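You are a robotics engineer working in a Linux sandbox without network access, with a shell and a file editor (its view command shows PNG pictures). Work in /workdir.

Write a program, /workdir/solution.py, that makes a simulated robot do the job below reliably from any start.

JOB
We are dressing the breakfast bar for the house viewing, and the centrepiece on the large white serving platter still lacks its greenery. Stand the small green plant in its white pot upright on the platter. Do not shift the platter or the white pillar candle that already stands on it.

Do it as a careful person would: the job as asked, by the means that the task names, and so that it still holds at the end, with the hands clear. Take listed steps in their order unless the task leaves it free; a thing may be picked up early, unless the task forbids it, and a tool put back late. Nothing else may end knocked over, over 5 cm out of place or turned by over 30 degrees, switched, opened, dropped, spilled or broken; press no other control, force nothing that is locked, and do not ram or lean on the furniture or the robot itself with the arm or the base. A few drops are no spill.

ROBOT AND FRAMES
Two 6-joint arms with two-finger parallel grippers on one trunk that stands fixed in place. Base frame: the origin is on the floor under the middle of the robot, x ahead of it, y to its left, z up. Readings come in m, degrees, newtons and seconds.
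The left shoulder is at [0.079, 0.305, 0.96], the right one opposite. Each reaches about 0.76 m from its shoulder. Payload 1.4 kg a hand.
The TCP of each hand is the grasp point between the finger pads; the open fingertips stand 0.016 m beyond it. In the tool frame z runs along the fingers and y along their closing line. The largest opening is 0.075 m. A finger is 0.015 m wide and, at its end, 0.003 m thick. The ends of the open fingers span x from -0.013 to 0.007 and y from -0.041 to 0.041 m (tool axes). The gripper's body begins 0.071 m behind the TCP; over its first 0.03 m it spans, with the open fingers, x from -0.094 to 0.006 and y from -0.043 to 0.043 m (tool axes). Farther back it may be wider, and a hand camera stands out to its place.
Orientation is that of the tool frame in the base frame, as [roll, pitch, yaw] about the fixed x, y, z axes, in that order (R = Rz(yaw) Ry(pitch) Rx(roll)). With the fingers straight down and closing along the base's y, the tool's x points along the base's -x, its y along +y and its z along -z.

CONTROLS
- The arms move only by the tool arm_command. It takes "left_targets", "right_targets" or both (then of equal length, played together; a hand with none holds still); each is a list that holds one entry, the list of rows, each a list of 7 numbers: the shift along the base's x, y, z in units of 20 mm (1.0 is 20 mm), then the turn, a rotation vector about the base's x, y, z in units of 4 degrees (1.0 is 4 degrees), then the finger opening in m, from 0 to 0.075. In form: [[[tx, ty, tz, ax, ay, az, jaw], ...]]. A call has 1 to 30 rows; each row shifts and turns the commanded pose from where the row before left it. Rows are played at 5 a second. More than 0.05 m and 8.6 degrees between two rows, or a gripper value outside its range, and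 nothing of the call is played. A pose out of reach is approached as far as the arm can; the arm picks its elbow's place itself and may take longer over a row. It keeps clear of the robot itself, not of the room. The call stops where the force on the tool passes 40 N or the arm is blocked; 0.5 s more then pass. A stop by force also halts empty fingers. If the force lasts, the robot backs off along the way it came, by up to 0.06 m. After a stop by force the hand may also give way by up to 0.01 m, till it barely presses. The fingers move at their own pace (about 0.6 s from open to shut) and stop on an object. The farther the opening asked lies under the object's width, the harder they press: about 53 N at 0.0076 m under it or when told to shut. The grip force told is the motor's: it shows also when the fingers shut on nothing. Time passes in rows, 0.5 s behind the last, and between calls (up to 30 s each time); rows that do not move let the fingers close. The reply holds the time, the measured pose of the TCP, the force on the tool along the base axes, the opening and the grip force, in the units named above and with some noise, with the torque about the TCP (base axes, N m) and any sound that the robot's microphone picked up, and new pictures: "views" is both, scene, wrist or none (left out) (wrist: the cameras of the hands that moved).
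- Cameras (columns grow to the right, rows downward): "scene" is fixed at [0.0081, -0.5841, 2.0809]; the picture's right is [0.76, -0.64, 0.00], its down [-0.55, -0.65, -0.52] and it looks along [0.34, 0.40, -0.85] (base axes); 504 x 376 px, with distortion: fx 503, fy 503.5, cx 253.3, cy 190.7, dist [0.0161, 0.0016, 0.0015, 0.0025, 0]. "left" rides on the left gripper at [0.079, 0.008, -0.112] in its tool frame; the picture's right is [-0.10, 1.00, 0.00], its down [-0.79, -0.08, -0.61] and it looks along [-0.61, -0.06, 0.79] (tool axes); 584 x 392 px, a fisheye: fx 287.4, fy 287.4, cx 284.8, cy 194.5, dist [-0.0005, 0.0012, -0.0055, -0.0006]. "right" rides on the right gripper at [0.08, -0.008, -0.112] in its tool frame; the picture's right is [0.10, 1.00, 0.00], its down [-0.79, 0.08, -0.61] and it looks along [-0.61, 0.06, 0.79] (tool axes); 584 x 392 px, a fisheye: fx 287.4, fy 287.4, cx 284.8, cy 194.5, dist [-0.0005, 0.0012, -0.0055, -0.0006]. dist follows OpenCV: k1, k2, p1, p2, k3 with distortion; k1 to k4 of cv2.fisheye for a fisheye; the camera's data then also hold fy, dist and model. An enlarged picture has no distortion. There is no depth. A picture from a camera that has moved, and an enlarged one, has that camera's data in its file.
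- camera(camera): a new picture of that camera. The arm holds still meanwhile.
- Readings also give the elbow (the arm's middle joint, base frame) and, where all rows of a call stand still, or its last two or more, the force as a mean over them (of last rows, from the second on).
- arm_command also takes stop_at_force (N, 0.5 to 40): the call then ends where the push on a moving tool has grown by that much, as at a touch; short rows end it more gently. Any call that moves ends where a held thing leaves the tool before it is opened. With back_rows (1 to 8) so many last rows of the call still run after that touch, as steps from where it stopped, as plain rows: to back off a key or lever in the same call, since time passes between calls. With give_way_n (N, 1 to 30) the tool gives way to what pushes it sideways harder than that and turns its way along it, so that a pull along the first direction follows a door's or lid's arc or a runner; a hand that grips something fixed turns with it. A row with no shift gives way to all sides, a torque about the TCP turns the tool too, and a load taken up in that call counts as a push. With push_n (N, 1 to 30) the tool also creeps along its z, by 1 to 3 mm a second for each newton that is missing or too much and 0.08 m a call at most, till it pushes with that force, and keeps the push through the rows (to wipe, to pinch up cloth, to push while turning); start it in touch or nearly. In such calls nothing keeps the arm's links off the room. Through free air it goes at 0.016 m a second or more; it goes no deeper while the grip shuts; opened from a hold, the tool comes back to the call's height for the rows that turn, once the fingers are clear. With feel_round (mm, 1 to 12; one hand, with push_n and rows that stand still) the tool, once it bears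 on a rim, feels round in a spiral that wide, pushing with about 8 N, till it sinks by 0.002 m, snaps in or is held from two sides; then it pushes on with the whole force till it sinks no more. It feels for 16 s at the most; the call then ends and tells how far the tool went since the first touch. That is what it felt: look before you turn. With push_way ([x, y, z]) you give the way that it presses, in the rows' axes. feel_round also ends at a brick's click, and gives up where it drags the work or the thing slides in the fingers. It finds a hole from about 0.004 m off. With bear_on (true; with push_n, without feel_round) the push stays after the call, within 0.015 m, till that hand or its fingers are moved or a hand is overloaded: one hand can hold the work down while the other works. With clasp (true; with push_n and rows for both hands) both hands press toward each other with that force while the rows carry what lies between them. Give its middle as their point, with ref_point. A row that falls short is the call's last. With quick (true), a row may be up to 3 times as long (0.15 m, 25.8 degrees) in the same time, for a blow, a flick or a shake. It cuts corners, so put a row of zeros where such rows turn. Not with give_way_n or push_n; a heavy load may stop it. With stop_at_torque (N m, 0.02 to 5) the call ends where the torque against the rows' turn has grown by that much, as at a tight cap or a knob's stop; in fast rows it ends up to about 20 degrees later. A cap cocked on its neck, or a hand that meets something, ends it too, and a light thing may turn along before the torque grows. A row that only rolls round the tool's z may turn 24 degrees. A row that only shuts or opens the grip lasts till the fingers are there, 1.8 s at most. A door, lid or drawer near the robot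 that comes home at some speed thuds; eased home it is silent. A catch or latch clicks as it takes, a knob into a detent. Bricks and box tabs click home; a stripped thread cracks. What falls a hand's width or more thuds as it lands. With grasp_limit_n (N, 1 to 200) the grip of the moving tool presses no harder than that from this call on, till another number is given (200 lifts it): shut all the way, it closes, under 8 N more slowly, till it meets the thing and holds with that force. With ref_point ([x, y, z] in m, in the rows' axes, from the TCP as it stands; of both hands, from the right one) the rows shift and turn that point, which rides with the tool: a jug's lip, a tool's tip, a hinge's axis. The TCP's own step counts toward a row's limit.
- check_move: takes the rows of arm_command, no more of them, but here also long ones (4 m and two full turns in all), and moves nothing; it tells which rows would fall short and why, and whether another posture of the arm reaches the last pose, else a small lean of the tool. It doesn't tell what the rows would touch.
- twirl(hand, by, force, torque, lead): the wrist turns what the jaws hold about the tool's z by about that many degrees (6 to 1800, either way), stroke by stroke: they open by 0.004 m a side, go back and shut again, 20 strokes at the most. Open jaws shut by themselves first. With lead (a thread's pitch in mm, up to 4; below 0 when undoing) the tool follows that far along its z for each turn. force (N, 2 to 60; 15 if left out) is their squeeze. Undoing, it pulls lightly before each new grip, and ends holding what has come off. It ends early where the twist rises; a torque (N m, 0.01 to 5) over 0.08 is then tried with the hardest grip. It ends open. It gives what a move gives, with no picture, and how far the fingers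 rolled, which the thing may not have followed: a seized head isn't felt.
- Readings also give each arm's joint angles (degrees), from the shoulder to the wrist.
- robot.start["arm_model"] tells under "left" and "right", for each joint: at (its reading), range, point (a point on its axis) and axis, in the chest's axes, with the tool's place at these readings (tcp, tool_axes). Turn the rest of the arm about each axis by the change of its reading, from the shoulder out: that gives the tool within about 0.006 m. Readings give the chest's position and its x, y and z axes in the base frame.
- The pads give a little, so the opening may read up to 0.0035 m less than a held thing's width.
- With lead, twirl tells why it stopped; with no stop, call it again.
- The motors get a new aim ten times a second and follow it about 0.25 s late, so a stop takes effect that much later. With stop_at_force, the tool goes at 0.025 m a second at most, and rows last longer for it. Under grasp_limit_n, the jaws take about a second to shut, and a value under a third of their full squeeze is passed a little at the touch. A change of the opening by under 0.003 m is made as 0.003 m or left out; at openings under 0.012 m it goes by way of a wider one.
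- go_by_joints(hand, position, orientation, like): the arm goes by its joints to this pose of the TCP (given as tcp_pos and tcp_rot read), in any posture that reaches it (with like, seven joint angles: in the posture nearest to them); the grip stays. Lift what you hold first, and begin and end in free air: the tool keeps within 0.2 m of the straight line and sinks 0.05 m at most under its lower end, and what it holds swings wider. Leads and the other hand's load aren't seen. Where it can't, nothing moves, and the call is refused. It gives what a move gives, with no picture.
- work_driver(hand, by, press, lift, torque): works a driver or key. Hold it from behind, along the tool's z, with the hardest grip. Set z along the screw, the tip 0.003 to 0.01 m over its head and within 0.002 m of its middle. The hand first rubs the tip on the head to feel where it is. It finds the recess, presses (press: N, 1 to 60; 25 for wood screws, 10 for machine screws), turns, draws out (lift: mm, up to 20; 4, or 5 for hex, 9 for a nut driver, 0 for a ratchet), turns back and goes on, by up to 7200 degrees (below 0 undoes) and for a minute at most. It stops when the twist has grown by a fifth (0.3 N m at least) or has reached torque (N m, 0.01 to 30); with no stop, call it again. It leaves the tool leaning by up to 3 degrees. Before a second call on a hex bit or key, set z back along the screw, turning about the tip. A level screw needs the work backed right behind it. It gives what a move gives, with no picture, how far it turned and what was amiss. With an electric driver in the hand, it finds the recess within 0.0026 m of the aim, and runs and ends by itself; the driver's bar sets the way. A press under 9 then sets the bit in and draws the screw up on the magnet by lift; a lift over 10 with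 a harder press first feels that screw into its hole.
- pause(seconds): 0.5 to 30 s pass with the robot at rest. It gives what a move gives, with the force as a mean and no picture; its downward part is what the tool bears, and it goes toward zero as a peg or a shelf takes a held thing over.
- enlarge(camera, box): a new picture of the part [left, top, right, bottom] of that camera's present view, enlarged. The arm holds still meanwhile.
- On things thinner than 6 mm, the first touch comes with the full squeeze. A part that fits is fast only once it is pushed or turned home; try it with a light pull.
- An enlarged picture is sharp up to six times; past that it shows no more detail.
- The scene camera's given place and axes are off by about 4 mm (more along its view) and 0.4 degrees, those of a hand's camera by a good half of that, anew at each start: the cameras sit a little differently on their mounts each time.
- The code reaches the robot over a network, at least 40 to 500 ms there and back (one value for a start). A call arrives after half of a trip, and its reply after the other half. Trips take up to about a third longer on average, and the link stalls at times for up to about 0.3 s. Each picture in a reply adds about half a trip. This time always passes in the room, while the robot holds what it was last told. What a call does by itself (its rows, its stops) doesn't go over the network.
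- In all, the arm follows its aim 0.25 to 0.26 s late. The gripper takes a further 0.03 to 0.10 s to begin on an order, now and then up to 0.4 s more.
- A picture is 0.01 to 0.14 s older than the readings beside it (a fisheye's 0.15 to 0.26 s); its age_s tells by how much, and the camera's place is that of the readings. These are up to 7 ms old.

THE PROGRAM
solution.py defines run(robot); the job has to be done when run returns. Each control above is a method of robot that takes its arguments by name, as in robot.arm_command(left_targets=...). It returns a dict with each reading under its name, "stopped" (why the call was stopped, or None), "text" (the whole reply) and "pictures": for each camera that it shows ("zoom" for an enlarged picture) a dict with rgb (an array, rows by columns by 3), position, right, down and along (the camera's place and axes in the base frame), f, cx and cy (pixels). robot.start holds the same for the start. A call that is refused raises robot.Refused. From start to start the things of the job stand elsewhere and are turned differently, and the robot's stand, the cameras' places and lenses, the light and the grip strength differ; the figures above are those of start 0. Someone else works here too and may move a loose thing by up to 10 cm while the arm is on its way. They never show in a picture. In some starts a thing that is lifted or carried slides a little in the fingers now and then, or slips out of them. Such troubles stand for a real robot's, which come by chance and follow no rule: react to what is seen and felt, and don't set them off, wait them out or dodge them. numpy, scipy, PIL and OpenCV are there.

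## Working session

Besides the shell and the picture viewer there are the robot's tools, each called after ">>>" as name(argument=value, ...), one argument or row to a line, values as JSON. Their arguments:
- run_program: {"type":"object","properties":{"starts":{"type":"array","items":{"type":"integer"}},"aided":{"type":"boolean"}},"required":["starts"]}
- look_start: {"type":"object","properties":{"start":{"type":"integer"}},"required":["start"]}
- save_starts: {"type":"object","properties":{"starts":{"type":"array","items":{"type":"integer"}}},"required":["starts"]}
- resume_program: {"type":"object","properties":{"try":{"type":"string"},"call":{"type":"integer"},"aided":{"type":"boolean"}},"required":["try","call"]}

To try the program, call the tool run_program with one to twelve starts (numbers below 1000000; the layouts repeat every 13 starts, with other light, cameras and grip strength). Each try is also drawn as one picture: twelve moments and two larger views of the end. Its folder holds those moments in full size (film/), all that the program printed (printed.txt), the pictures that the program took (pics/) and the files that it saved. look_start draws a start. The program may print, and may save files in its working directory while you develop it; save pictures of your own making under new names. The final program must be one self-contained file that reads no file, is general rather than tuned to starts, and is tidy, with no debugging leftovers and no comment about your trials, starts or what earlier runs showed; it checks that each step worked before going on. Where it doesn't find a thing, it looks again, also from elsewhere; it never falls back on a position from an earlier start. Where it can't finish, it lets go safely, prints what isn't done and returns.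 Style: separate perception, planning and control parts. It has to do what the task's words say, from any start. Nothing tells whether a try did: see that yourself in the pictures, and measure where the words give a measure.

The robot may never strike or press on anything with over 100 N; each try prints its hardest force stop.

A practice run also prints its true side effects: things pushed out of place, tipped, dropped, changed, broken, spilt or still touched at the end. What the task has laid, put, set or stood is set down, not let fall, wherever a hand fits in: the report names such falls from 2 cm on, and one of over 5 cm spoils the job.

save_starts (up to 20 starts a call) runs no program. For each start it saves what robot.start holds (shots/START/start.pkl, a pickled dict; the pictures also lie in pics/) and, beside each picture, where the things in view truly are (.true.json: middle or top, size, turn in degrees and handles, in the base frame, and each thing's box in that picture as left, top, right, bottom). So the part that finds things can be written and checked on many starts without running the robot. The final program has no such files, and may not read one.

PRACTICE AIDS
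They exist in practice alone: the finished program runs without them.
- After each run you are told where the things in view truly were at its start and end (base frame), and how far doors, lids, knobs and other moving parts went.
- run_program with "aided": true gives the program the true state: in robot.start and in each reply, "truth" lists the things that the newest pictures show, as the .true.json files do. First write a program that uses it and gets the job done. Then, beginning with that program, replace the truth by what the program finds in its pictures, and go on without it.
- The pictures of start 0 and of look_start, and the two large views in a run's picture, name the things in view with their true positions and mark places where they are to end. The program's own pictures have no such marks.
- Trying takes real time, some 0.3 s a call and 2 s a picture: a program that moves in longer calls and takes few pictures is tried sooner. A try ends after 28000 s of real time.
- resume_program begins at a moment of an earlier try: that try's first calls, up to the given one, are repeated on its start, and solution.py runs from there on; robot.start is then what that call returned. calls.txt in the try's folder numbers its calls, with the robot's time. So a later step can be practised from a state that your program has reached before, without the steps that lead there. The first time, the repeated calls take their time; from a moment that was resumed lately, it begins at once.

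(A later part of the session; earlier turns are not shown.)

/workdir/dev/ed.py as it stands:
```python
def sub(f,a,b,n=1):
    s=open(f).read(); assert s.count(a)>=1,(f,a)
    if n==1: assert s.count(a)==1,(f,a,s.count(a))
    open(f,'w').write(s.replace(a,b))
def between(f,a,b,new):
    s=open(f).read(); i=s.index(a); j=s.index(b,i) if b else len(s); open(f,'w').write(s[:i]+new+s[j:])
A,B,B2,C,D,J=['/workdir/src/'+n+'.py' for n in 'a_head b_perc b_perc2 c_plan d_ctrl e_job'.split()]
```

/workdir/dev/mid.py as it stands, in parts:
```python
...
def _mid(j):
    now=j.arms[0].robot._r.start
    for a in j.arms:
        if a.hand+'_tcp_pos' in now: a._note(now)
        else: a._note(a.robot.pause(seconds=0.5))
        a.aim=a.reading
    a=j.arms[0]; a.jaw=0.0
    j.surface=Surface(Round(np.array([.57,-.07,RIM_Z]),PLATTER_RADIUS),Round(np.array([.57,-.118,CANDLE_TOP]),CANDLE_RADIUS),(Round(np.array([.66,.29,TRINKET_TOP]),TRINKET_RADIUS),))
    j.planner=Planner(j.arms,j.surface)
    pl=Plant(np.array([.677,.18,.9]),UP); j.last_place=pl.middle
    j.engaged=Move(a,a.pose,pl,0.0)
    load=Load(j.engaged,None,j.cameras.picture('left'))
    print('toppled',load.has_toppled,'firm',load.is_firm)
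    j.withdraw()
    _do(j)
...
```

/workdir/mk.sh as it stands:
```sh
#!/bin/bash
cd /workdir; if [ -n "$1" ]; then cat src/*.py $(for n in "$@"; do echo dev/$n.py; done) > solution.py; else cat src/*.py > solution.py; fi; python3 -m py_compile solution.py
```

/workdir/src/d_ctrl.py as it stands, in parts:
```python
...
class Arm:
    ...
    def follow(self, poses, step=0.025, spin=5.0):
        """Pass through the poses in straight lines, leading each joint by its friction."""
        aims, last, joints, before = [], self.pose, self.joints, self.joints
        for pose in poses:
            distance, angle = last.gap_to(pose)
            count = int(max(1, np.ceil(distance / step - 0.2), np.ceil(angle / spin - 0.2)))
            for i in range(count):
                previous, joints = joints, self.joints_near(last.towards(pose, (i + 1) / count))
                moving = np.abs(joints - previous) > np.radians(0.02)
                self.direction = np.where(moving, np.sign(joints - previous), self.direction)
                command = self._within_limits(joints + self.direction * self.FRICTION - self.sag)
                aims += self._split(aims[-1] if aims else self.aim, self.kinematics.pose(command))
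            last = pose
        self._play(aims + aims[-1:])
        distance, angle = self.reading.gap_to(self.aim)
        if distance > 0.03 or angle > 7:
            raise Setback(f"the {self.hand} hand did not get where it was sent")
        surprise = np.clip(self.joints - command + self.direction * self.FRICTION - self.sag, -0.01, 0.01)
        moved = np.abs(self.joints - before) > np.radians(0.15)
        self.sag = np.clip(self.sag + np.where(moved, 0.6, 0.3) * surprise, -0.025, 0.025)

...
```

>>> resume_program(
  try="070_start3017",
  call=19,
  aided=true,
)

```text
start 3017: the program crashed; ended at 39 s after 1 calls; force stops 0; side effects: pot plant tipped; pot plant is still touched; picture: runs/078_start3017/film.png
truly, at the start (base frame, m): small pot plant middle [0.669, 0.183, 0.955], turned -171.0 degrees; serving platter middle [0.57, -0.07, 0.912], turned -90.0 degrees; pillar candle middle [0.57, -0.118, 0.964], turned -90.0 degrees; coaster middle [0.66, 0.41, 0.903], turned -90.0 degrees; tealight middle [0.66, 0.29, 0.908], turned -90.0 degrees; bar cupboard right door middle [0.388, 0.294, 0.492], turned to 0.0 degrees (shut 0.0, open 92.0)
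truly, at the end (base frame, m): small pot plant middle [0.684, 0.132, 0.935], turned -175.0 degrees; serving platter middle [0.57, -0.07, 0.912], turned -90.0 degrees; pillar candle middle [0.57, -0.118, 0.964], turned -90.0 degrees; tealight middle [0.66, 0.29, 0.908], turned -90.0 degrees; coaster middle [0.66, 0.41, 0.903], turned -90.0 degrees; mug middle [0.82, 0.38, 0.947], turned -120.0 degrees; teaspoon middle [0.715, 0.56, 0.907], turned -82.0 degrees; mug middle [0.83, 0.52, 0.947], turned -70.0 degrees; squat vase middle [0.868, -0.19, 0.988], turned -90.0 degrees
truly, parts that move: bar cupboard right door turns from 0 (shut) to 92 (open) degrees: 0 at the start, 0 to 0 on the way, 0 at the end
toppled True firm False
Traceback (most recent call last):
  File "solution.py", line 1685, in run
    job.do()
    ~~~~~~^^
  File "solution.py", line 1809, in _mid
    j.withdraw()
    ~~~~~~~~~~^^
  File "solution.py", line 1556, in withdraw
    step()
    ~~~~^^
  File "solution.py", line 1754, in _let
    if j.engaged: a=j.engaged.arm; _p('release',_tr(),'lag %.1f'%((a.reading.p-a.aim.p)[2]*1000),'F',np.round(_T['r'].get(a.hand+'_force',0)))
                                                                                                              ~~^^^^^
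KeyError: 'r'

During handling of the above exception, another exception occurred:

Traceback (most recent call last):
  File "solution.py", line 1813, in run
    spy=_Spy(robot); spy.start=_S0; _run(spy)
                                    ~~~~^^^^^
  File "solution.py", line 1690, in run
    job.withdraw()
    ~~~~~~~~~~~~^^
  File "solution.py", line 1556, in withdraw
    step()
    ~~~~^^
  File "solution.py", line 1754, in _let
    if j.engaged: a=j.engaged.arm; _p('release',_tr(),'lag %.1f'%((a.reading.p-a.aim.p)[2]*1000),'F',np.round(_T['r'].get(a.hand+'_force',0)))
                                                                                                              ~~^^^^^
KeyError: 'r'
```

```bash
cd /workdir; sed -i "s/    now=j.arms\[0\].robot._r.start/    now=_T['r']=j.arms[0].robot._r.start/" dev/mid.py; ./mk.sh trace mid
```

```text
(no output)
```

>>> resume_program(
  try="070_start3017",
  call=19,
  aided=true,
)

```text
start 3017: the program ran to its end; ended at 791 s after 357 calls; force stops 0; side effects: none; picture: runs/079_start3017/film.png
truly, at the start (base frame, m): small pot plant middle [0.669, 0.183, 0.955], turned -171.0 degrees; serving platter middle [0.57, -0.07, 0.912], turned -90.0 degrees; pillar candle middle [0.57, -0.118, 0.964], turned -90.0 degrees; coaster middle [0.66, 0.41, 0.903], turned -90.0 degrees; tealight middle [0.66, 0.29, 0.908], turned -90.0 degrees; bar cupboard right door middle [0.388, 0.294, 0.492], turned to 0.0 degrees (shut 0.0, open 92.0)
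truly, at the end (base frame, m): small pot plant middle [0.545, -0.024, 0.96], turned 142.0 degrees; serving platter middle [0.57, -0.07, 0.912], turned -90.0 degrees; pillar candle middle [0.57, -0.118, 0.964], turned -90.0 degrees
truly, parts that move: bar cupboard right door turns from 0 (shut) to 92 (open) degrees: 0 at the start, 0 to 0 on the way, 0 at the end
toppled True firm False
Trying again: the left hand did not get where it was sent.
Trying again: the left hand did not get where it was sent.
Trying again: the left hand did not get where it was sent.
Trying again: the left hand did not get where it was sent.
Trying again: the left hand did not get where it was sent.
Trying again: the left hand did not get where it was sent.
Trying again: the left hand did not get where it was sent.
Trying again: the left hand did not get where it was sent.
Trying again: the left hand did not get where it was sent.
Trying again: the left hand did not get where it was sent.
Trying again: the left hand did not get where it was sent.
Done: the plant stands on the platter.
```

```bash
cd /workdir; d=$(ls -d runs/*_start3017 | tail -1); grep -E "release|>>>|rake|MOVED|firm" $d/trace.txt | cut -c1-150
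```

```text
  1   0s __init__ firm False
  1   0s >>> toppled True firm False
  1   0s release  | true 684 132 z-20 yaw -175 tilt 76 lag 0.0 F [0. 0. 1.]
 23  86s __init__ firm True
 28  95s >>> Trying again: the left hand did not get where it was sent.
 28  95s release  | true 683 134 z-18 yaw -175 tilt 77 lag -33.1 F [ 4.  0. -3.]
 50 143s __init__ firm False
 53 149s >>> Trying again: the left hand did not get where it was sent.
 53 149s release  | true 678 138 z-18 yaw -173 tilt 76 lag -29.9 F [ 7. -1. -2.]
 75 196s __init__ firm False
 76 199s >>> Trying again: the left hand did not get where it was sent.
 76 199s release  | true 682 143 z-20 yaw -174 tilt 76 lag -30.4 F [ 2. -1. -3.]
 98 246s __init__ firm False
101 251s >>> Trying again: the left hand did not get where it was sent.
101 251s release  | true 685 147 z-15 yaw -174 tilt 76 lag -30.5 F [-5.  1. -4.]
122 297s __init__ firm False
123 300s >>> Trying again: the left hand did not get where it was sent.
123 300s release  | true 687 150 z-20 yaw -171 tilt 76 lag -30.7 F [12. -1. -1.]
145 347s __init__ firm False
146 350s >>> Trying again: the left hand did not get where it was sent.
146 350s release  | true 691 156 z-20 yaw -172 tilt 76 lag -33.5 F [ 5. -0. -2.]
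167 395s __init__ firm True
168 398s >>> Trying again: the left hand did not get where it was sent.
168 398s release  | true 694 161 z-20 yaw -170 tilt 76 lag -35.3 F [ 0.  0. -4.]
190 445s __init__ firm False
191 449s >>> Trying again: the left hand did not get where it was sent.
191 449s release  | true 698 166 z-20 yaw -168 tilt 76 lag -31.8 F [ 4.  0. -2.]
213 496s __init__ firm False
214 500s >>> Trying again: the left hand did not get where it was sent.
214 500s release  | true 702 171 z-20 yaw -169 tilt 76 lag -31.8 F [-2.  0. -3.]
234 545s __init__ firm False
235 548s >>> Trying again: the left hand did not get where it was sent.
235 548s release  | true 707 178 z-20 yaw -167 tilt 76 lag -34.4 F [ 1.  0. -3.]
255 593s __init__ firm False
256 596s >>> Trying again: the left hand did not get where it was sent.
256 596s release  | true 708 184 z-20 yaw -165 tilt 76 lag -30.6 F [-1.  0. -4.]
278 643s __init__ firm False
295 670s release  | true 464 221 z-16 yaw 156 tilt 72 lag -2.4 F [-2. -2.  1.]
313 711s __init__ firm True
329 727s release  | true 552 -30 z6 yaw 142 tilt 4 lag 17.9 F [3. 0. 4.]
357 790s >>> Done: the plant stands on the platter.
```

```bash
cd /workdir; grep -vE "learn|sight_platter|sight_candle" runs/079_start3017/trace.txt | sed -n '7,62p' | cut -c1-215; grep FAIL runs/079_start3017/trace.txt | cut -c1-200 | tail -9
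```

```text
  9  60s sight_plant 0.89 1.00 n32 (697 125) tilt 75/-79 | true 684 132 z-20 yaw -175 tilt 76
  9  60s pick l lean -150 h 41 s 0 hd -43 roll 24 slack 9 cost 35.1 (697 125) tilt 75/-79
  9  60s pick l lean -150 h 41 s 0 hd -43 roll 24 slack 9 cost 35.1 (697 125) tilt 75/-79
 13  72s sight_plant 0.90 0.94 n5 (693 127) tilt 76/-79 | true 684 132 z-20 yaw -175 tilt 76
 13  72s pick l lean -150 h 41 s 0 hd -42 roll 24 slack 14 cost 34.9 (693 127) tilt 76/-79
 16  76s sight_plant 0.85 0.80 n5 (693 127) tilt 76/-79 | true 684 132 z-20 yaw -175 tilt 76
 16  76s pick l lean -150 h 41 s 0 hd -42 roll 24 slack 15 cost 34.6 (693 127) tilt 76/-79
 18  80s sight_crown [-17.7   1.7  20.3] w0.77 h0.33 | true 684 132 z-20 yaw -175 tilt 76
 21  84s settle miss [-1.3  1.8 -4.4] 0.4 F [-14.   4.  -0.]
 22  86s set_jaw gap 57.1
 23  86s __init__ firm True
 23  86s put [lean -150 h 40 s 6] room -8 estz -20 l lean -150 h 40 s 6 hd -77 roll 11 slack 27 cost 26.7 (470 215) tilt 68/-90
 25  90s update gap 56.8 dz 0.0 tilt 71
 25  90s put [lean -150 h 40 s 6] room -5 estz -18 l lean -150 h 40 s 6 hd -77 roll 11 slack 27 cost 26.7 (470 215) tilt 68/-90
 27  93s update gap 56.8 dz 0.0 tilt 72
 27  93s put [lean -150 h 40 s 6] room -4 estz -16 l lean -150 h 40 s 6 hd -77 roll 11 slack 27 cost 26.7 (470 215) tilt 68/-90
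 28  95s FAIL aim [683.9 145.7 968.7] q [ 10.3  48.6  54.5  24.8  64.8 -50.3] got [677.3 147.9 935.6] q [ 10.4  49.5  58.3  23.1  65.5 -49.6] F [4.1, 0.1, -2.9] the left hand did not get where it was sent
 28  95s >>> Trying again: the left hand did not get where it was sent.
 28  95s release  | true 683 134 z-18 yaw -175 tilt 77 lag -33.1 F [ 4.  0. -3.]
 29  97s set_jaw gap 63.8
 31 102s set_jaw gap 74.8
 36 116s sight_plant 0.88 1.00 n32 (688 128) tilt 75/-74 | true 675 134 z-20 yaw -170 tilt 76
 36 116s pick l lean -150 h 41 s -0 hd -42 roll 20 slack 14 cost 33.7 (688 128) tilt 75/-74
 36 116s pick l lean -150 h 41 s -0 hd -42 roll 20 slack 14 cost 33.7 (688 128) tilt 75/-74
 40 128s sight_plant 0.91 0.90 n5 (687 128) tilt 76/-74 | true 675 134 z-20 yaw -170 tilt 76
 40 128s pick l lean -150 h 41 s -0 hd -41 roll 20 slack 15 cost 33.3 (687 128) tilt 76/-74
 43 132s sight_plant 0.88 0.83 n5 (686 128) tilt 75/-75 | true 675 134 z-20 yaw -170 tilt 76
 43 132s pick l lean -150 h 41 s 0 hd -42 roll 20 slack 17 cost 32.9 (686 128) tilt 75/-75
 45 136s sight_crown [-17.3   0.7  19.4] w0.75 h0.34 | true 675 134 z-20 yaw -170 tilt 76
 48 141s settle miss [-0.5  0.6 -1.5] 0.2 F [-4. -0. -2.]
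 49 143s set_jaw gap 57.7
 50 143s __init__ firm False
 50 143s put [lean -150 h 40 s 1] room -5 estz -18 l lean -150 h 40 s 1 hd -77 roll 11 slack 26 cost 26.7 (470 215) tilt 68/-90
 52 146s update gap 57.7 dz 0.0 tilt 71
 52 146s put [lean -150 h 40 s 1] room -2 estz -15 l lean -150 h 40 s 1 hd -77 roll 11 slack 26 cost 26.7 (470 215) tilt 68/-90
 53 149s FAIL aim [677.3 155.9 973.1] q [  9.1  47.6  54.4  27.   63.7 -46.9] got [670.2 155.3 943.2] q [  9.4  48.4  57.6  26.   64.6 -46.2] F [7.1, -0.7, -2.1] the left hand did not get where it was sent
 53 149s >>> Trying again: the left hand did not get where it was sent.
 53 149s release  | true 678 138 z-18 yaw -173 tilt 76 lag -29.9 F [ 7. -1. -2.]
 54 151s set_jaw gap 64.7
 56 156s set_jaw gap 74.5
 61 171s sight_plant 0.89 1.00 n32 (688 134) tilt 75/-75 | true 675 140 z-20 yaw -171 tilt 76
 61 171s pick l lean -150 h 41 s -0 hd -43 roll 20 slack 15 cost 33.8 (688 134) tilt 75/-75
 61 171s pick l lean -150 h 41 s -0 hd -43 roll 20 slack 15 cost 33.8 (688 134) tilt 75/-75
 65 183s sight_plant 0.91 0.94 n5 (688 133) tilt 76/-75 | true 675 140 z-20 yaw -171 tilt 76
 65 183s pick l lean -150 h 41 s 0 hd -42 roll 20 slack 14 cost 33.5 (688 133) tilt 76/-75
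 68 186s sight_plant 0.88 0.80 n5 (687 134) tilt 75/-75 | true 675 140 z-20 yaw -171 tilt 76
 68 186s pick l lean -150 h 41 s -0 hd -42 roll 20 slack 16 cost 33.2 (687 134) tilt 75/-75
 70 190s sight_crown [-18.2   0.8  20.7] w0.71 h0.34 | true 675 140 z-20 yaw -171 tilt 76
 73 194s settle miss [-0.7  0.2 -2.8] 0.5 F [-7.  2. -1.]
 74 196s set_jaw gap 57.7
 75 196s __init__ firm False
 75 196s put [lean -150 h 40 s 3] room -6 estz -19 l lean -150 h 40 s 3 hd -77 roll 11 slack 27 cost 26.7 (470 215) tilt 68/-90
 76 199s FAIL aim [681.4 158.1 974. ] q [  9.   48.9  51.5  28.9  64.5 -47.1] got [677.4 159.1 943.6] q [  9.1  50.2  54.5  27.3  64.9 -46.6] F [2.5, -0.8, -2.9] the left hand did not get where it was sent
 76 199s >>> Trying again: the left hand did not get where it was sent.
 76 199s release  | true 682 143 z-20 yaw -174 tilt 76 lag -30.4 F [ 2. -1. -3.]
 77 201s set_jaw gap 64.7
 76 199s FAIL aim [681.4 158.1 974. ] q [  9.   48.9  51.5  28.9  64.5 -47.1] got [677.4 159.1 943.6] q [  9.1  50.2  54.5  27.3  64.9 -46.6] F [2.5, -0.8, -2.9] the left hand did not get where it was
101 251s FAIL aim [685.4 160.2 967.8] q [  8.9  51.6  47.1  32.2  64.6 -49.2] got [680.6 161.9 937.3] q [  8.9  52.6  50.5  30.6  65.1 -48.7] F [-4.7, 1.0, -3.8] the left hand did not get where it was
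123 300s FAIL aim [684.6 164.1 976.2] q [  8.8  48.8  51.6  28.1  65.9 -45.6] got [679.8 165.3 945.5] q [  8.7  50.3  53.8  27.6  66.1 -45.3] F [11.9, -0.7, -1.0] the left hand did not get where it wa
146 350s FAIL aim [691.6 170.5 971.7] q [  7.7  51.1  48.4  29.5  64.1 -47.8] got [686.9 170.8 938.2] q [  7.8  52.7  51.   28.4  64.5 -47.2] F [5.2, -0.1, -2.4] the left hand did not get where it was
168 398s FAIL aim [692.4 172.1 977.4] q [  7.4  51.6  46.3  31.   63.4 -47.7] got [687.9 174.3 942.1] q [  7.3  53.4  48.6  30.5  63.9 -46.9] F [0.5, 0.0, -3.8] the left hand did not get where it was 
191 449s FAIL aim [695.8 179.6 975.1] q [  7.6  51.2  47.7  29.1  67.6 -43.8] got [691.  180.8 943.3] q [  7.5  52.5  50.5  28.1  67.6 -43.7] F [4.5, 0.3, -2.0] the left hand did not get where it was 
214 500s FAIL aim [699.2 186.  971.6] q [  6.9  52.3  46.2  29.8  67.  -44.7] got [693.3 187.5 939.8] q [  6.9  53.6  48.8  29.3  67.2 -44.5] F [-1.5, 0.5, -3.2] the left hand did not get where it was
235 548s FAIL aim [702.8 192.6 975.5] q [  6.4  53.6  42.9  31.9  67.4 -44.6] got [698.  193.4 941.1] q [  6.4  55.6  44.5  32.   67.6 -44.1] F [0.6, 0.4, -3.2] the left hand did not get where it was 
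256 596s FAIL aim [703.8 198.2 977.8] q [  6.6  51.4  47.2  28.1  70.5 -42.9] got [698.2 198.1 947.2] q [  6.6  52.8  49.3  28.   70.5 -42.6] F [-1.1, 0.1, -3.5] the left hand did not get where it was
```

```bash
cd /workdir/dev; cat > /tmp/e.py <<'E'
from ed import *
sub(D,'''        if distance > 0.03 or angle > 7:
''','''        weighed_down = self.holds_pot and self.aim.p[2] - self.reading.p[2] > 0.8 * distance
        if distance > (0.055 if weighed_down else 0.03) or angle > 7:
''')
E
PYTHONPATH=. python3 /tmp/e.py; cd ..; ./mk.sh trace mid
```

```text
(no output)
```

>>> resume_program(
  try="070_start3017",
  call=19,
  aided=true,
)

```text
start 3017: the program ran to its end; ended at 218 s after 96 calls; force stops 0; side effects: none; picture: runs/080_start3017/film.png
truly, at the start (base frame, m): small pot plant middle [0.669, 0.183, 0.955], turned -171.0 degrees; serving platter middle [0.57, -0.07, 0.912], turned -90.0 degrees; pillar candle middle [0.57, -0.118, 0.964], turned -90.0 degrees; coaster middle [0.66, 0.41, 0.903], turned -90.0 degrees; tealight middle [0.66, 0.29, 0.908], turned -90.0 degrees; bar cupboard right door middle [0.388, 0.294, 0.492], turned to 0.0 degrees (shut 0.0, open 92.0)
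truly, at the end (base frame, m): small pot plant middle [0.548, -0.018, 0.96], turned 141.0 degrees; serving platter middle [0.57, -0.07, 0.912], turned -90.0 degrees; pillar candle middle [0.57, -0.118, 0.964], turned -90.0 degrees
truly, parts that move: bar cupboard right door turns from 0 (shut) to 92 (open) degrees: 0 at the start, 0 to 0 on the way, 0 at the end
toppled True firm False
Done: the plant stands on the platter.
```

```bash
cd /workdir; d=$(ls -d runs/*_start3017 | tail -1); grep -vE "learn|sight_platter|sight_candle|update" $d/trace.txt | sed -n '14,48p' | cut -c1-190
```

```text
 18  79s sight_crown [-18.2   1.6  20.6] w0.76 h0.32 | true 684 133 z-20 yaw -175 tilt 76
 21  82s settle miss [-0.1 -0.1 -2.9] 0.1 F [0. 1. 1.]
 22  84s set_jaw gap 57.7
 23  84s __init__ firm False
 23  84s put [lean -150 h 40 s 4] room -8 estz -20 l lean -150 h 40 s 4 hd -77 roll 11 slack 27 cost 26.7 (470 215) tilt 68/-90
 25  88s put [lean -150 h 40 s 4] room -1 estz -13 l lean -150 h 40 s 4 hd -77 roll 11 slack 27 cost 26.7 (470 215) tilt 68/-90
 27  90s put [lean -150 h 40 s 4] room 2 estz -10 l lean -150 h 40 s 4 hd -77 roll 11 slack 27 cost 26.7 (470 215) tilt 68/-90
 29  93s put [lean -150 h 40 s 4] room 9 estz -2 l lean -150 h 40 s 4 hd -77 roll 11 slack 27 cost 26.7 (470 215) tilt 68/-90
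 31  95s put [lean -150 h 40 s 4] room 10 estz -2 l lean -150 h 40 s 4 hd -77 roll 11 slack 27 cost 26.7 (470 215) tilt 68/-90
 33  98s put [lean -150 h 40 s 4] room 13 estz 1 l lean -150 h 40 s 4 hd -77 roll 11 slack 27 cost 26.7 (470 215) tilt 68/-90
 35 102s put [lean -150 h 40 s 4] room 18 estz 8 l lean -150 h 40 s 4 hd -77 roll 11 slack 27 cost 26.4 (470 215) tilt 68/-90
 37 106s put [lean -150 h 40 s 4] room 18 estz 6 l lean -150 h 40 s 4 hd -77 roll 11 slack 27 cost 26.2 (470 215) tilt 68/-90
 39 108s put [lean -150 h 40 s 4] room 17 estz 3 l lean -150 h 40 s 4 hd -77 roll 11 slack 27 cost 26.1 (470 215) tilt 68/-90
 41 111s put [lean -150 h 40 s 4] room 19 estz 3 l lean -150 h 40 s 4 hd -77 roll 11 slack 27 cost 26.1 (470 215) tilt 68/-90
 44 115s release  | true 461 216 z-15 yaw 155 tilt 72 lag 3.6 F [-2. -1.  3.]
 45 117s set_jaw gap 64.4
 47 121s set_jaw gap 75.1
 52 134s sight_plant 0.95 1.00 n32 (471 208) tilt 76/-104 | true 459 217 z-20 yaw 160 tilt 76
 52 134s pick l lean 43 h 36 s 4 hd 59 roll -12 slack 23 cost 11.5 (471 208) tilt 76/-104
 52 134s pick l lean 43 h 36 s 4 hd 59 roll -12 slack 23 cost 11.5 (471 208) tilt 76/-104
 56 146s sight_plant 0.78 0.88 n5 (478 206) tilt 75/-103 | true 459 217 z-20 yaw 160 tilt 76
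 56 146s pick l lean 43 h 36 s 4 hd 59 roll -12 slack 23 cost 10.8 (478 206) tilt 75/-103
 58 153s sight_crown [-8.7  3.9  6.6] w0.77 h0.75 | true 459 217 z-20 yaw 160 tilt 76
 61 156s settle miss [-1.4  0.1 -1.8] 0.7 F [ 2. -0.  0.]
 62 159s set_jaw gap 52.8
 63 159s sight_crown [-4.8  2.2  3.8] w0.78 h0.80 | true 461 214 z-20 yaw 165 tilt 76
 63 159s __init__ firm True
 63 159s put [lean 41 h 35 s 4] room -15 estz -24 l lean 47 h 41 s 1 hd -88 roll -4 slack 6 cost 6.0 (557 -20) tilt 0/0
 65 161s sight_crown [-5.4  3.   6.6] w0.79 h0.80 | true 460 214 z9 yaw 165 tilt 76
 65 161s put [lean 41 h 35 s 4] room 17 estz 7 l lean 47 h 41 s 1 hd -88 roll -4 slack 7 cost 5.9 (557 -20) tilt 0/0
 67 164s sight_crown [-6.2  5.7  5.1] w0.78 h0.80 | true 499 136 z13 yaw 157 tilt 55
 67 164s put [lean 41 h 35 s 4] room 20 estz 11 l lean 47 h 41 s 1 hd -88 roll -4 slack 7 cost 5.6 (557 -20) tilt 0/0
 70 166s sight_crown [-5.4  7.6  2.9] w0.80 h0.80 | true 525 63 z45 yaw 151 tilt 35
 70 166s put [lean 41 h 35 s 4] room 21 estz 45 l lean 47 h 41 s 0 hd -88 roll -4 slack 5 cost 5.9 (557 -20) tilt 0/0
 73 169s sight_crown [-4.4  9.   1.3] w0.81 h0.81 | true 549 -2 z38 yaw 147 tilt 16
```

```bash
cd /workdir; ./mk.sh; md5sum solution.py; cp solution.py bak/solution_081.py; rm -rf bak/src_ctx10b; mkdir bak/src_ctx10b; cp src/*.py bak/src_ctx10b/; awk 'length>120' solution.py | wc -l; grep -cE "truth|_Spy|pickle" solution.py
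```

```text
fa50df1b2ccc87b6ccb65b3ba32e652c  solution.py
0
0
```

>>> run_program(
  starts=[4000,4001,4002,4003,4004,4005,4006,4007,4008,4009,4010,4011],
)

```text
start 4000: the program ran to its end; ended at 82 s after 50 calls; force stops 0; side effects: none; picture: runs/081_start4000/film.png
truly, at the start (base frame, m): small pot plant middle [0.472, 0.019, 0.955], turned -92.0 degrees; serving platter middle [0.57, -0.27, 0.912], turned -90.0 degrees; pillar candle middle [0.57, -0.318, 0.964], turned -90.0 degrees; coaster middle [0.66, 0.21, 0.903], turned -90.0 degrees; teaspoon middle [0.715, 0.36, 0.907], turned -82.0 degrees; bar cupboard left door middle [0.388, 0.544, 0.492], turned to 0.0 degrees (shut 0.0, open 92.0)
truly, at the end (base frame, m): small pot plant middle [0.55, -0.225, 0.96], turned -132.0 degrees; serving platter middle [0.57, -0.27, 0.912], turned -90.0 degrees; pillar candle middle [0.57, -0.318, 0.964], turned -90.0 degrees
truly, parts that move: bar cupboard left door turns from 0 (shut) to 92 (open) degrees: 0 at the start, 0 to 0 on the way, 0 at the end
Done: the plant stands on the platter.

start 4001: the program ran to its end; ended at 91 s after 52 calls; force stops 0; side effects: none; picture: runs/081_start4001/film.png
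truly, at the start (base frame, m): small pot plant middle [0.433, 0.135, 0.955], turned 95.0 degrees; serving platter middle [0.57, -0.12, 0.912], turned -90.0 degrees; pillar candle middle [0.57, -0.168, 0.964], turned -90.0 degrees; coaster middle [0.66, 0.36, 0.903], turned -90.0 degrees; tealight middle [0.66, 0.24, 0.908], turned -90.0 degrees; bar cupboard right door middle [0.388, 0.244, 0.492], turned to 0.0 degrees (shut 0.0, open 92.0); teaspoon middle [0.715, 0.51, 0.907], turned -82.0 degrees
truly, at the end (base frame, m): small pot plant middle [0.554, -0.073, 0.96], turned 76.0 degrees; serving platter middle [0.57, -0.12, 0.912], turned -90.0 degrees; pillar candle middle [0.57, -0.168, 0.964], turned -90.0 degrees
truly, parts that move: bar cupboard right door turns from 0 (shut) to 92 (open) degrees: 0 at the start, 0 to 0 on the way, 0 at the end
Done: the plant stands on the platter.

start 4002: the program ran to its end; ended at 147 s after 81 calls; force stops 0; side effects: none; picture: runs/081_start4002/film.png
truly, at the start (base frame, m): small pot plant middle [0.515, 0.202, 0.955], turned -106.0 degrees; serving platter middle [0.57, -0.17, 0.912], turned -90.0 degrees; pillar candle middle [0.57, -0.218, 0.964], turned -90.0 degrees; coaster middle [0.66, 0.31, 0.903], turned -90.0 degrees; tealight middle [0.66, 0.19, 0.908], turned -90.0 degrees; teaspoon middle [0.715, 0.46, 0.907], turned -82.0 degrees; bar cupboard right door middle [0.388, 0.194, 0.492], turned to 0.0 degrees (shut 0.0, open 92.0)
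truly, at the end (base frame, m): small pot plant middle [0.543, -0.129, 0.96], turned -155.0 degrees; serving platter middle [0.57, -0.17, 0.912], turned -90.0 degrees; pillar candle middle [0.57, -0.218, 0.964], turned -90.0 degrees
truly, parts that move: bar cupboard right door turns from 0 (shut) to 92 (open) degrees: 0 at the start, 0 to 0 on the way, 0 at the end
Done: the plant stands on the platter.

start 4003: the program ran to its end; ended at 92 s after 53 calls; force stops 0; side effects: none; picture: runs/081_start4003/film.png
truly, at the start (base frame, m): small pot plant middle [0.542, 0.068, 0.955], turned -18.0 degrees; serving platter middle [0.57, -0.27, 0.912], turned -90.0 degrees; pillar candle middle [0.57, -0.318, 0.964], turned -90.0 degrees; coaster middle [0.66, 0.21, 0.903], turned -90.0 degrees; teaspoon middle [0.715, 0.36, 0.907], turned -82.0 degrees; bar cupboard left door middle [0.388, 0.544, 0.492], turned to 0.0 degrees (shut 0.0, open 92.0)
truly, at the end (base frame, m): small pot plant middle [0.564, -0.222, 0.96], turned -54.0 degrees; serving platter middle [0.57, -0.27, 0.912], turned -90.0 degrees; pillar candle middle [0.57, -0.318, 0.964], turned -90.0 degrees
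truly, parts that move: bar cupboard left door turns from 0 (shut) to 92 (open) degrees: 0 at the start, 0 to 0 on the way, 0 at the end
Done: the plant stands on the platter.

start 4004: the program ran to its end; ended at 194 s after 86 calls; force stops 0; side effects: none; picture: runs/081_start4004/film.png
truly, at the start (base frame, m): small pot plant middle [0.641, 0.074, 0.955], turned 164.0 degrees; serving platter middle [0.57, -0.17, 0.912], turned -90.0 degrees; pillar candle middle [0.57, -0.218, 0.964], turned -90.0 degrees; coaster middle [0.66, 0.31, 0.903], turned -90.0 degrees; tealight middle [0.66, 0.19, 0.908], turned -90.0 degrees; teaspoon middle [0.715, 0.46, 0.907], turned -82.0 degrees; bar cupboard right door middle [0.388, 0.194, 0.492], turned to 0.0 degrees (shut 0.0, open 92.0)
truly, at the end (base frame, m): small pot plant middle [0.551, -0.109, 0.96], turned 114.0 degrees; serving platter middle [0.57, -0.17, 0.912], turned -90.0 degrees; pillar candle middle [0.57, -0.218, 0.964], turned -90.0 degrees
truly, parts that move: bar cupboard right door turns from 0 (shut) to 92 (open) degrees: 0 at the start, 0 to 0 on the way, 0 at the end
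Trying again: the plant is not where it was seen.
Done: the plant stands on the platter.

start 4005: the program ran to its end; ended at 96 s after 58 calls; force stops 0; side effects: none; picture: runs/081_start4005/film.png
truly, at the start (base frame, m): small pot plant middle [0.669, 0.183, 0.955], turned -171.0 degrees; serving platter middle [0.57, -0.07, 0.912], turned -90.0 degrees; pillar candle middle [0.57, -0.118, 0.964], turned -90.0 degrees; coaster middle [0.66, 0.41, 0.903], turned -90.0 degrees; tealight middle [0.66, 0.29, 0.908], turned -90.0 degrees; bar cupboard right door middle [0.388, 0.294, 0.492], turned to 0.0 degrees (shut 0.0, open 92.0)
truly, at the end (base frame, m): small pot plant middle [0.554, -0.027, 0.96], turned 168.0 degrees; serving platter middle [0.57, -0.07, 0.912], turned -90.0 degrees; pillar candle middle [0.57, -0.118, 0.964], turned -90.0 degrees
truly, parts that move: bar cupboard right door turns from 0 (shut) to 92 (open) degrees: 0 at the start, 0 to 0 on the way, 0 at the end
Done: the plant stands on the platter.

start 4006: the program ran to its end; ended at 109 s after 49 calls; force stops 0; side effects: none; picture: runs/081_start4006/film.png
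truly, at the start (base frame, m): small pot plant middle [0.42, 0.138, 0.955], turned -64.0 degrees; serving platter middle [0.52, -0.12, 0.912], turned -90.0 degrees; pillar candle middle [0.52, -0.168, 0.964], turned -90.0 degrees; tealight middle [0.61, 0.24, 0.908], turned -90.0 degrees; coaster middle [0.61, 0.36, 0.903], turned -90.0 degrees; teaspoon middle [0.665, 0.51, 0.907], turned -82.0 degrees
truly, at the end (base frame, m): small pot plant middle [0.511, -0.087, 0.96], turned -65.0 degrees; serving platter middle [0.52, -0.12, 0.912], turned -90.0 degrees; pillar candle middle [0.52, -0.168, 0.964], turned -90.0 degrees; coaster middle [0.61, 0.36, 0.903], turned -90.0 degrees; tealight middle [0.61, 0.24, 0.908], turned -90.0 degrees; teaspoon middle [0.665, 0.51, 0.907], turned -82.0 degrees
Done: the plant stands on the platter.

start 4007: the program ran to its end; ended at 84 s after 48 calls; force stops 0; side effects: none; picture: runs/081_start4007/film.png
truly, at the start (base frame, m): small pot plant middle [0.443, 0.053, 0.955], turned -173.0 degrees; serving platter middle [0.57, -0.22, 0.912], turned -90.0 degrees; pillar candle middle [0.57, -0.268, 0.964], turned -90.0 degrees; coaster middle [0.66, 0.26, 0.903], turned -90.0 degrees; teaspoon middle [0.715, 0.41, 0.907], turned -82.0 degrees; tealight middle [0.66, 0.14, 0.908], turned -90.0 degrees
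truly, at the end (base frame, m): small pot plant middle [0.552, -0.172, 0.96], turned 147.0 degrees; serving platter middle [0.57, -0.22, 0.912], turned -90.0 degrees; pillar candle middle [0.57, -0.268, 0.964], turned -90.0 degrees
Done: the plant stands on the platter.

start 4008: the program ran to its end; ended at 101 s after 55 calls; force stops 0; side effects: none; picture: runs/081_start4008/film.png
truly, at the start (base frame, m): small pot plant middle [0.488, 0.301, 0.955], turned -138.0 degrees; serving platter middle [0.57, -0.07, 0.912], turned -90.0 degrees; pillar candle middle [0.57, -0.118, 0.964], turned -90.0 degrees; coaster middle [0.66, 0.41, 0.903], turned -90.0 degrees; bar cupboard left door middle [0.388, 0.744, 0.492], turned to 0.0 degrees (shut 0.0, open 92.0)
truly, at the end (base frame, m): small pot plant middle [0.541, -0.044, 0.96], turned -159.0 degrees; serving platter middle [0.57, -0.07, 0.912], turned -90.0 degrees; pillar candle middle [0.57, -0.118, 0.964], turned -90.0 degrees
truly, parts that move: bar cupboard left door turns from 0 (shut) to 92 (open) degrees: 0 at the start, 0 to 0 on the way, 0 at the end
Done: the plant stands on the platter.

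start 4009: the program ran to its end; ended at 83 s after 52 calls; force stops 0; side effects: none; picture: runs/081_start4009/film.png
truly, at the start (base frame, m): small pot plant middle [0.479, 0.115, 0.955], turned 0.0 degrees; serving platter middle [0.57, -0.17, 0.912], turned -90.0 degrees; pillar candle middle [0.57, -0.218, 0.964], turned -90.0 degrees; coaster middle [0.66, 0.31, 0.903], turned -90.0 degrees; tealight middle [0.66, 0.19, 0.908], turned -90.0 degrees; teaspoon middle [0.715, 0.46, 0.907], turned -82.0 degrees; bar cupboard right door middle [0.388, 0.194, 0.492], turned to 0.0 degrees (shut 0.0, open 92.0)
truly, at the end (base frame, m): small pot plant middle [0.554, -0.133, 0.96], turned -26.0 degrees; serving platter middle [0.57, -0.17, 0.912], turned -90.0 degrees; pillar candle middle [0.57, -0.218, 0.964], turned -90.0 degrees
truly, parts that move: bar cupboard right door turns from 0 (shut) to 92 (open) degrees: 0 at the start, 0 to 0 on the way, 0 at the end
Done: the plant stands on the platter.

start 4010: the program ran to its end; ended at 159 s after 84 calls; force stops 0; side effects: none; picture: runs/081_start4010/film.png
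truly, at the start (base frame, m): small pot plant middle [0.548, 0.048, 0.955], turned 170.0 degrees; serving platter middle [0.52, -0.22, 0.912], turned -90.0 degrees; pillar candle middle [0.52, -0.268, 0.964], turned -90.0 degrees; coaster middle [0.61, 0.26, 0.903], turned -90.0 degrees; tealight middle [0.61, 0.14, 0.908], turned -90.0 degrees; teaspoon middle [0.665, 0.41, 0.907], turned -82.0 degrees
truly, at the end (base frame, m): small pot plant middle [0.491, -0.163, 0.96], turned 127.0 degrees; serving platter middle [0.52, -0.22, 0.912], turned -90.0 degrees; pillar candle middle [0.52, -0.268, 0.964], turned -90.0 degrees; coaster middle [0.61, 0.26, 0.903], turned -90.0 degrees; teaspoon middle [0.665, 0.41, 0.907], turned -82.0 degrees; tealight middle [0.61, 0.14, 0.908], turned -90.0 degrees
Done: the plant stands on the platter.

start 4011: the program ran to its end; ended at 133 s after 71 calls; force stops 0; side effects: none; picture: runs/081_start4011/film.png
truly, at the start (base frame, m): small pot plant middle [0.547, 0.161, 0.955], turned 84.0 degrees; serving platter middle [0.57, -0.17, 0.912], turned -90.0 degrees; pillar candle middle [0.57, -0.218, 0.964], turned -90.0 degrees; tealight middle [0.66, 0.19, 0.908], turned -90.0 degrees; coaster middle [0.66, 0.31, 0.903], turned -90.0 degrees; bar cupboard right door middle [0.388, 0.194, 0.492], turned to 0.0 degrees (shut 0.0, open 92.0)
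truly, at the end (base frame, m): small pot plant middle [0.554, -0.112, 0.96], turned 64.0 degrees; serving platter middle [0.57, -0.17, 0.912], turned -90.0 degrees; pillar candle middle [0.57, -0.218, 0.964], turned -90.0 degrees; coaster middle [0.66, 0.31, 0.903], turned -90.0 degrees; tealight middle [0.66, 0.19, 0.908], turned -90.0 degrees
truly, parts that move: bar cupboard right door turns from 0 (shut) to 92 (open) degrees: 0 at the start, 0 to 0 on the way, 0 at the end
Done: the plant stands on the platter.
```

>>> run_program(
  starts=[4012,4013,4014,4015,4016,4017,4018,4019,4020,4021,4022,4023],
)

```text
start 4012: the program ran to its end; ended at 149 s after 71 calls; force stops 0; side effects: none; picture: runs/082_start4012/film.png
truly, at the start (base frame, m): small pot plant middle [0.481, 0.025, 0.955], turned -147.0 degrees; serving platter middle [0.57, -0.22, 0.912], turned -90.0 degrees; pillar candle middle [0.57, -0.268, 0.964], turned -90.0 degrees; coaster middle [0.66, 0.26, 0.903], turned -90.0 degrees; teaspoon middle [0.715, 0.41, 0.907], turned -82.0 degrees; tealight middle [0.66, 0.14, 0.908], turned -90.0 degrees
truly, at the end (base frame, m): small pot plant middle [0.548, -0.177, 0.96], turned -158.0 degrees; serving platter middle [0.57, -0.22, 0.912], turned -90.0 degrees; pillar candle middle [0.57, -0.268, 0.964], turned -90.0 degrees
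Done: the plant stands on the platter.

start 4013: the program ran to its end; ended at 138 s after 76 calls; force stops 0; side effects: none; picture: runs/082_start4013/film.png
truly, at the start (base frame, m): small pot plant middle [0.472, 0.019, 0.955], turned -92.0 degrees; serving platter middle [0.57, -0.27, 0.912], turned -90.0 degrees; pillar candle middle [0.57, -0.318, 0.964], turned -90.0 degrees; coaster middle [0.66, 0.21, 0.903], turned -90.0 degrees; teaspoon middle [0.715, 0.36, 0.907], turned -82.0 degrees; bar cupboard left door middle [0.388, 0.544, 0.492], turned to 0.0 degrees (shut 0.0, open 92.0)
truly, at the end (base frame, m): small pot plant middle [0.553, -0.232, 0.96], turned -104.0 degrees; serving platter middle [0.57, -0.27, 0.912], turned -90.0 degrees; pillar candle middle [0.57, -0.318, 0.964], turned -90.0 degrees
truly, parts that move: bar cupboard left door turns from 0 (shut) to 92 (open) degrees: 0 at the start, 0 to 0 on the way, 0 at the end
Done: the plant stands on the platter.

start 4014: the program ran to its end; ended at 88 s after 51 calls; force stops 0; side effects: none; picture: runs/082_start4014/film.png
truly, at the start (base frame, m): small pot plant middle [0.433, 0.135, 0.955], turned 95.0 degrees; serving platter middle [0.57, -0.12, 0.912], turned -90.0 degrees; pillar candle middle [0.57, -0.168, 0.964], turned -90.0 degrees; coaster middle [0.66, 0.36, 0.903], turned -90.0 degrees; tealight middle [0.66, 0.24, 0.908], turned -90.0 degrees; bar cupboard right door middle [0.388, 0.244, 0.492], turned to 0.0 degrees (shut 0.0, open 92.0); teaspoon middle [0.715, 0.51, 0.907], turned -82.0 degrees
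truly, at the end (base frame, m): small pot plant middle [0.562, -0.051, 0.96], turned 81.0 degrees; serving platter middle [0.57, -0.12, 0.912], turned -90.0 degrees; pillar candle middle [0.57, -0.168, 0.964], turned -90.0 degrees
truly, parts that move: bar cupboard right door turns from 0 (shut) to 92 (open) degrees: 0 at the start, 0 to 0 on the way, 0 at the end
Done: the plant stands on the platter.

start 4015: the program ran to its end; ended at 228 s after 113 calls; force stops 0; side effects: none; picture: runs/082_start4015/film.png
truly, at the start (base frame, m): small pot plant middle [0.515, 0.202, 0.955], turned -106.0 degrees; serving platter middle [0.57, -0.17, 0.912], turned -90.0 degrees; pillar candle middle [0.57, -0.218, 0.964], turned -90.0 degrees; coaster middle [0.66, 0.31, 0.903], turned -90.0 degrees; tealight middle [0.66, 0.19, 0.908], turned -90.0 degrees; teaspoon middle [0.715, 0.46, 0.907], turned -82.0 degrees; bar cupboard right door middle [0.388, 0.194, 0.492], turned to 0.0 degrees (shut 0.0, open 92.0)
truly, at the end (base frame, m): small pot plant middle [0.527, -0.126, 0.96], turned -170.0 degrees; serving platter middle [0.57, -0.17, 0.912], turned -90.0 degrees; pillar candle middle [0.57, -0.218, 0.964], turned -90.0 degrees
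truly, parts that move: bar cupboard right door turns from 0 (shut) to 92 (open) degrees: 0 at the start, 0 to 0 on the way, 0 at the end
Trying again: the plant is not where it was seen.
Done: the plant stands on the platter.

start 4016: the program ran to its end; ended at 87 s after 50 calls; force stops 0; side effects: none; picture: runs/082_start4016/film.png
truly, at the start (base frame, m): small pot plant middle [0.542, 0.068, 0.955], turned -18.0 degrees; serving platter middle [0.57, -0.27, 0.912], turned -90.0 degrees; pillar candle middle [0.57, -0.318, 0.964], turned -90.0 degrees; coaster middle [0.66, 0.21, 0.903], turned -90.0 degrees; teaspoon middle [0.715, 0.36, 0.907], turned -82.0 degrees; bar cupboard left door middle [0.388, 0.544, 0.492], turned to 0.0 degrees (shut 0.0, open 92.0)
truly, at the end (base frame, m): small pot plant middle [0.567, -0.23, 0.96], turned -54.0 degrees; serving platter middle [0.57, -0.27, 0.912], turned -90.0 degrees; pillar candle middle [0.57, -0.318, 0.964], turned -90.0 degrees
truly, parts that move: bar cupboard left door turns from 0 (shut) to 92 (open) degrees: 0 at the start, 0 to 0 on the way, 0 at the end
Done: the plant stands on the platter.

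start 4017: the program ran to its end; ended at 176 s after 83 calls; force stops 0; side effects: none; picture: runs/082_start4017/film.png
truly, at the start (base frame, m): small pot plant middle [0.641, 0.074, 0.955], turned 164.0 degrees; serving platter middle [0.57, -0.17, 0.912], turned -90.0 degrees; pillar candle middle [0.57, -0.218, 0.964], turned -90.0 degrees; coaster middle [0.66, 0.31, 0.903], turned -90.0 degrees; tealight middle [0.66, 0.19, 0.908], turned -90.0 degrees; teaspoon middle [0.715, 0.46, 0.907], turned -82.0 degrees; bar cupboard right door middle [0.388, 0.194, 0.492], turned to 0.0 degrees (shut 0.0, open 92.0)
truly, at the end (base frame, m): small pot plant middle [0.533, -0.127, 0.96], turned 162.0 degrees; serving platter middle [0.57, -0.17, 0.912], turned -90.0 degrees; pillar candle middle [0.57, -0.218, 0.964], turned -90.0 degrees
truly, parts that move: bar cupboard right door turns from 0 (shut) to 92 (open) degrees: 0 at the start, 0 to 0 on the way, 0 at the end
Trying again: the plant is not where it was seen.
Done: the plant stands on the platter.

start 4018: the program ran to its end; ended at 108 s after 53 calls; force stops 0; side effects: none; picture: runs/082_start4018/film.png
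truly, at the start (base frame, m): small pot plant middle [0.669, 0.183, 0.955], turned -171.0 degrees; serving platter middle [0.57, -0.07, 0.912], turned -90.0 degrees; pillar candle middle [0.57, -0.118, 0.964], turned -90.0 degrees; coaster middle [0.66, 0.41, 0.903], turned -90.0 degrees; tealight middle [0.66, 0.29, 0.908], turned -90.0 degrees; bar cupboard right door middle [0.388, 0.294, 0.492], turned to 0.0 degrees (shut 0.0, open 92.0)
truly, at the end (base frame, m): small pot plant middle [0.548, -0.029, 0.96], turned 159.0 degrees; serving platter middle [0.57, -0.07, 0.912], turned -90.0 degrees; pillar candle middle [0.57, -0.118, 0.964], turned -90.0 degrees
truly, parts that move: bar cupboard right door turns from 0 (shut) to 92 (open) degrees: 0 at the start, 0 to 0 on the way, 0 at the end
Done: the plant stands on the platter.

start 4019: the program ran to its end; ended at 98 s after 51 calls; force stops 0; side effects: none; picture: runs/082_start4019/film.png
truly, at the start (base frame, m): small pot plant middle [0.42, 0.138, 0.955], turned -64.0 degrees; serving platter middle [0.52, -0.12, 0.912], turned -90.0 degrees; pillar candle middle [0.52, -0.168, 0.964], turned -90.0 degrees; tealight middle [0.61, 0.24, 0.908], turned -90.0 degrees; coaster middle [0.61, 0.36, 0.903], turned -90.0 degrees; teaspoon middle [0.665, 0.51, 0.907], turned -82.0 degrees
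truly, at the end (base frame, m): small pot plant middle [0.497, -0.08, 0.96], turned -101.0 degrees; serving platter middle [0.52, -0.12, 0.912], turned -90.0 degrees; pillar candle middle [0.52, -0.168, 0.964], turned -90.0 degrees; coaster middle [0.61, 0.36, 0.903], turned -90.0 degrees; tealight middle [0.61, 0.24, 0.908], turned -90.0 degrees
Done: the plant stands on the platter.

start 4020: the program ran to its end; ended at 92 s after 49 calls; force stops 0; side effects: none; picture: runs/082_start4020/film.png
truly, at the start (base frame, m): small pot plant middle [0.443, 0.053, 0.955], turned -173.0 degrees; serving platter middle [0.57, -0.22, 0.912], turned -90.0 degrees; pillar candle middle [0.57, -0.268, 0.964], turned -90.0 degrees; coaster middle [0.66, 0.26, 0.903], turned -90.0 degrees; teaspoon middle [0.715, 0.41, 0.907], turned -82.0 degrees; tealight middle [0.66, 0.14, 0.908], turned -90.0 degrees
truly, at the end (base frame, m): small pot plant middle [0.527, -0.165, 0.96], turned 144.0 degrees; serving platter middle [0.57, -0.22, 0.912], turned -90.0 degrees; pillar candle middle [0.57, -0.268, 0.964], turned -90.0 degrees
Done: the plant stands on the platter.

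start 4021: the program ran to its end; ended at 113 s after 52 calls; force stops 0; side effects: none; picture: runs/082_start4021/film.png
truly, at the start (base frame, m): small pot plant middle [0.488, 0.301, 0.955], turned -138.0 degrees; serving platter middle [0.57, -0.07, 0.912], turned -90.0 degrees; pillar candle middle [0.57, -0.118, 0.964], turned -90.0 degrees; coaster middle [0.66, 0.41, 0.903], turned -90.0 degrees; bar cupboard left door middle [0.388, 0.744, 0.492], turned to 0.0 degrees (shut 0.0, open 92.0)
truly, at the end (base frame, m): small pot plant middle [0.539, -0.032, 0.96], turned -157.0 degrees; serving platter middle [0.57, -0.07, 0.912], turned -90.0 degrees; pillar candle middle [0.57, -0.118, 0.964], turned -90.0 degrees
truly, parts that move: bar cupboard left door turns from 0 (shut) to 92 (open) degrees: 0 at the start, 0 to 0 on the way, 0 at the end
Done: the plant stands on the platter.

start 4022: the program ran to its end; ended at 80 s after 50 calls; force stops 0; side effects: none; picture: runs/082_start4022/film.png
truly, at the start (base frame, m): small pot plant middle [0.479, 0.115, 0.955], turned 0.0 degrees; serving platter middle [0.57, -0.17, 0.912], turned -90.0 degrees; pillar candle middle [0.57, -0.218, 0.964], turned -90.0 degrees; coaster middle [0.66, 0.31, 0.903], turned -90.0 degrees; tealight middle [0.66, 0.19, 0.908], turned -90.0 degrees; teaspoon middle [0.715, 0.46, 0.907], turned -82.0 degrees; bar cupboard right door middle [0.388, 0.194, 0.492], turned to 0.0 degrees (shut 0.0, open 92.0)
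truly, at the end (base frame, m): small pot plant middle [0.555, -0.127, 0.96], turned -22.0 degrees; serving platter middle [0.57, -0.17, 0.912], turned -90.0 degrees; pillar candle middle [0.57, -0.218, 0.964], turned -90.0 degrees
truly, parts that move: bar cupboard right door turns from 0 (shut) to 92 (open) degrees: 0 at the start, 0 to 0 on the way, 0 at the end
Done: the plant stands on the platter.

start 4023: the program ran to its end; ended at 79 s after 52 calls; force stops 0; side effects: none; picture: runs/082_start4023/film.png
truly, at the start (base frame, m): small pot plant middle [0.548, 0.048, 0.955], turned 170.0 degrees; serving platter middle [0.52, -0.22, 0.912], turned -90.0 degrees; pillar candle middle [0.52, -0.268, 0.964], turned -90.0 degrees; coaster middle [0.61, 0.26, 0.903], turned -90.0 degrees; tealight middle [0.61, 0.14, 0.908], turned -90.0 degrees; teaspoon middle [0.665, 0.41, 0.907], turned -82.0 degrees
truly, at the end (base frame, m): small pot plant middle [0.498, -0.171, 0.96], turned 140.0 degrees; serving platter middle [0.52, -0.22, 0.912], turned -90.0 degrees; pillar candle middle [0.52, -0.268, 0.964], turned -90.0 degrees; coaster middle [0.61, 0.26, 0.903], turned -90.0 degrees; tealight middle [0.61, 0.14, 0.908], turned -90.0 degrees
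Done: the plant stands on the platter.
```

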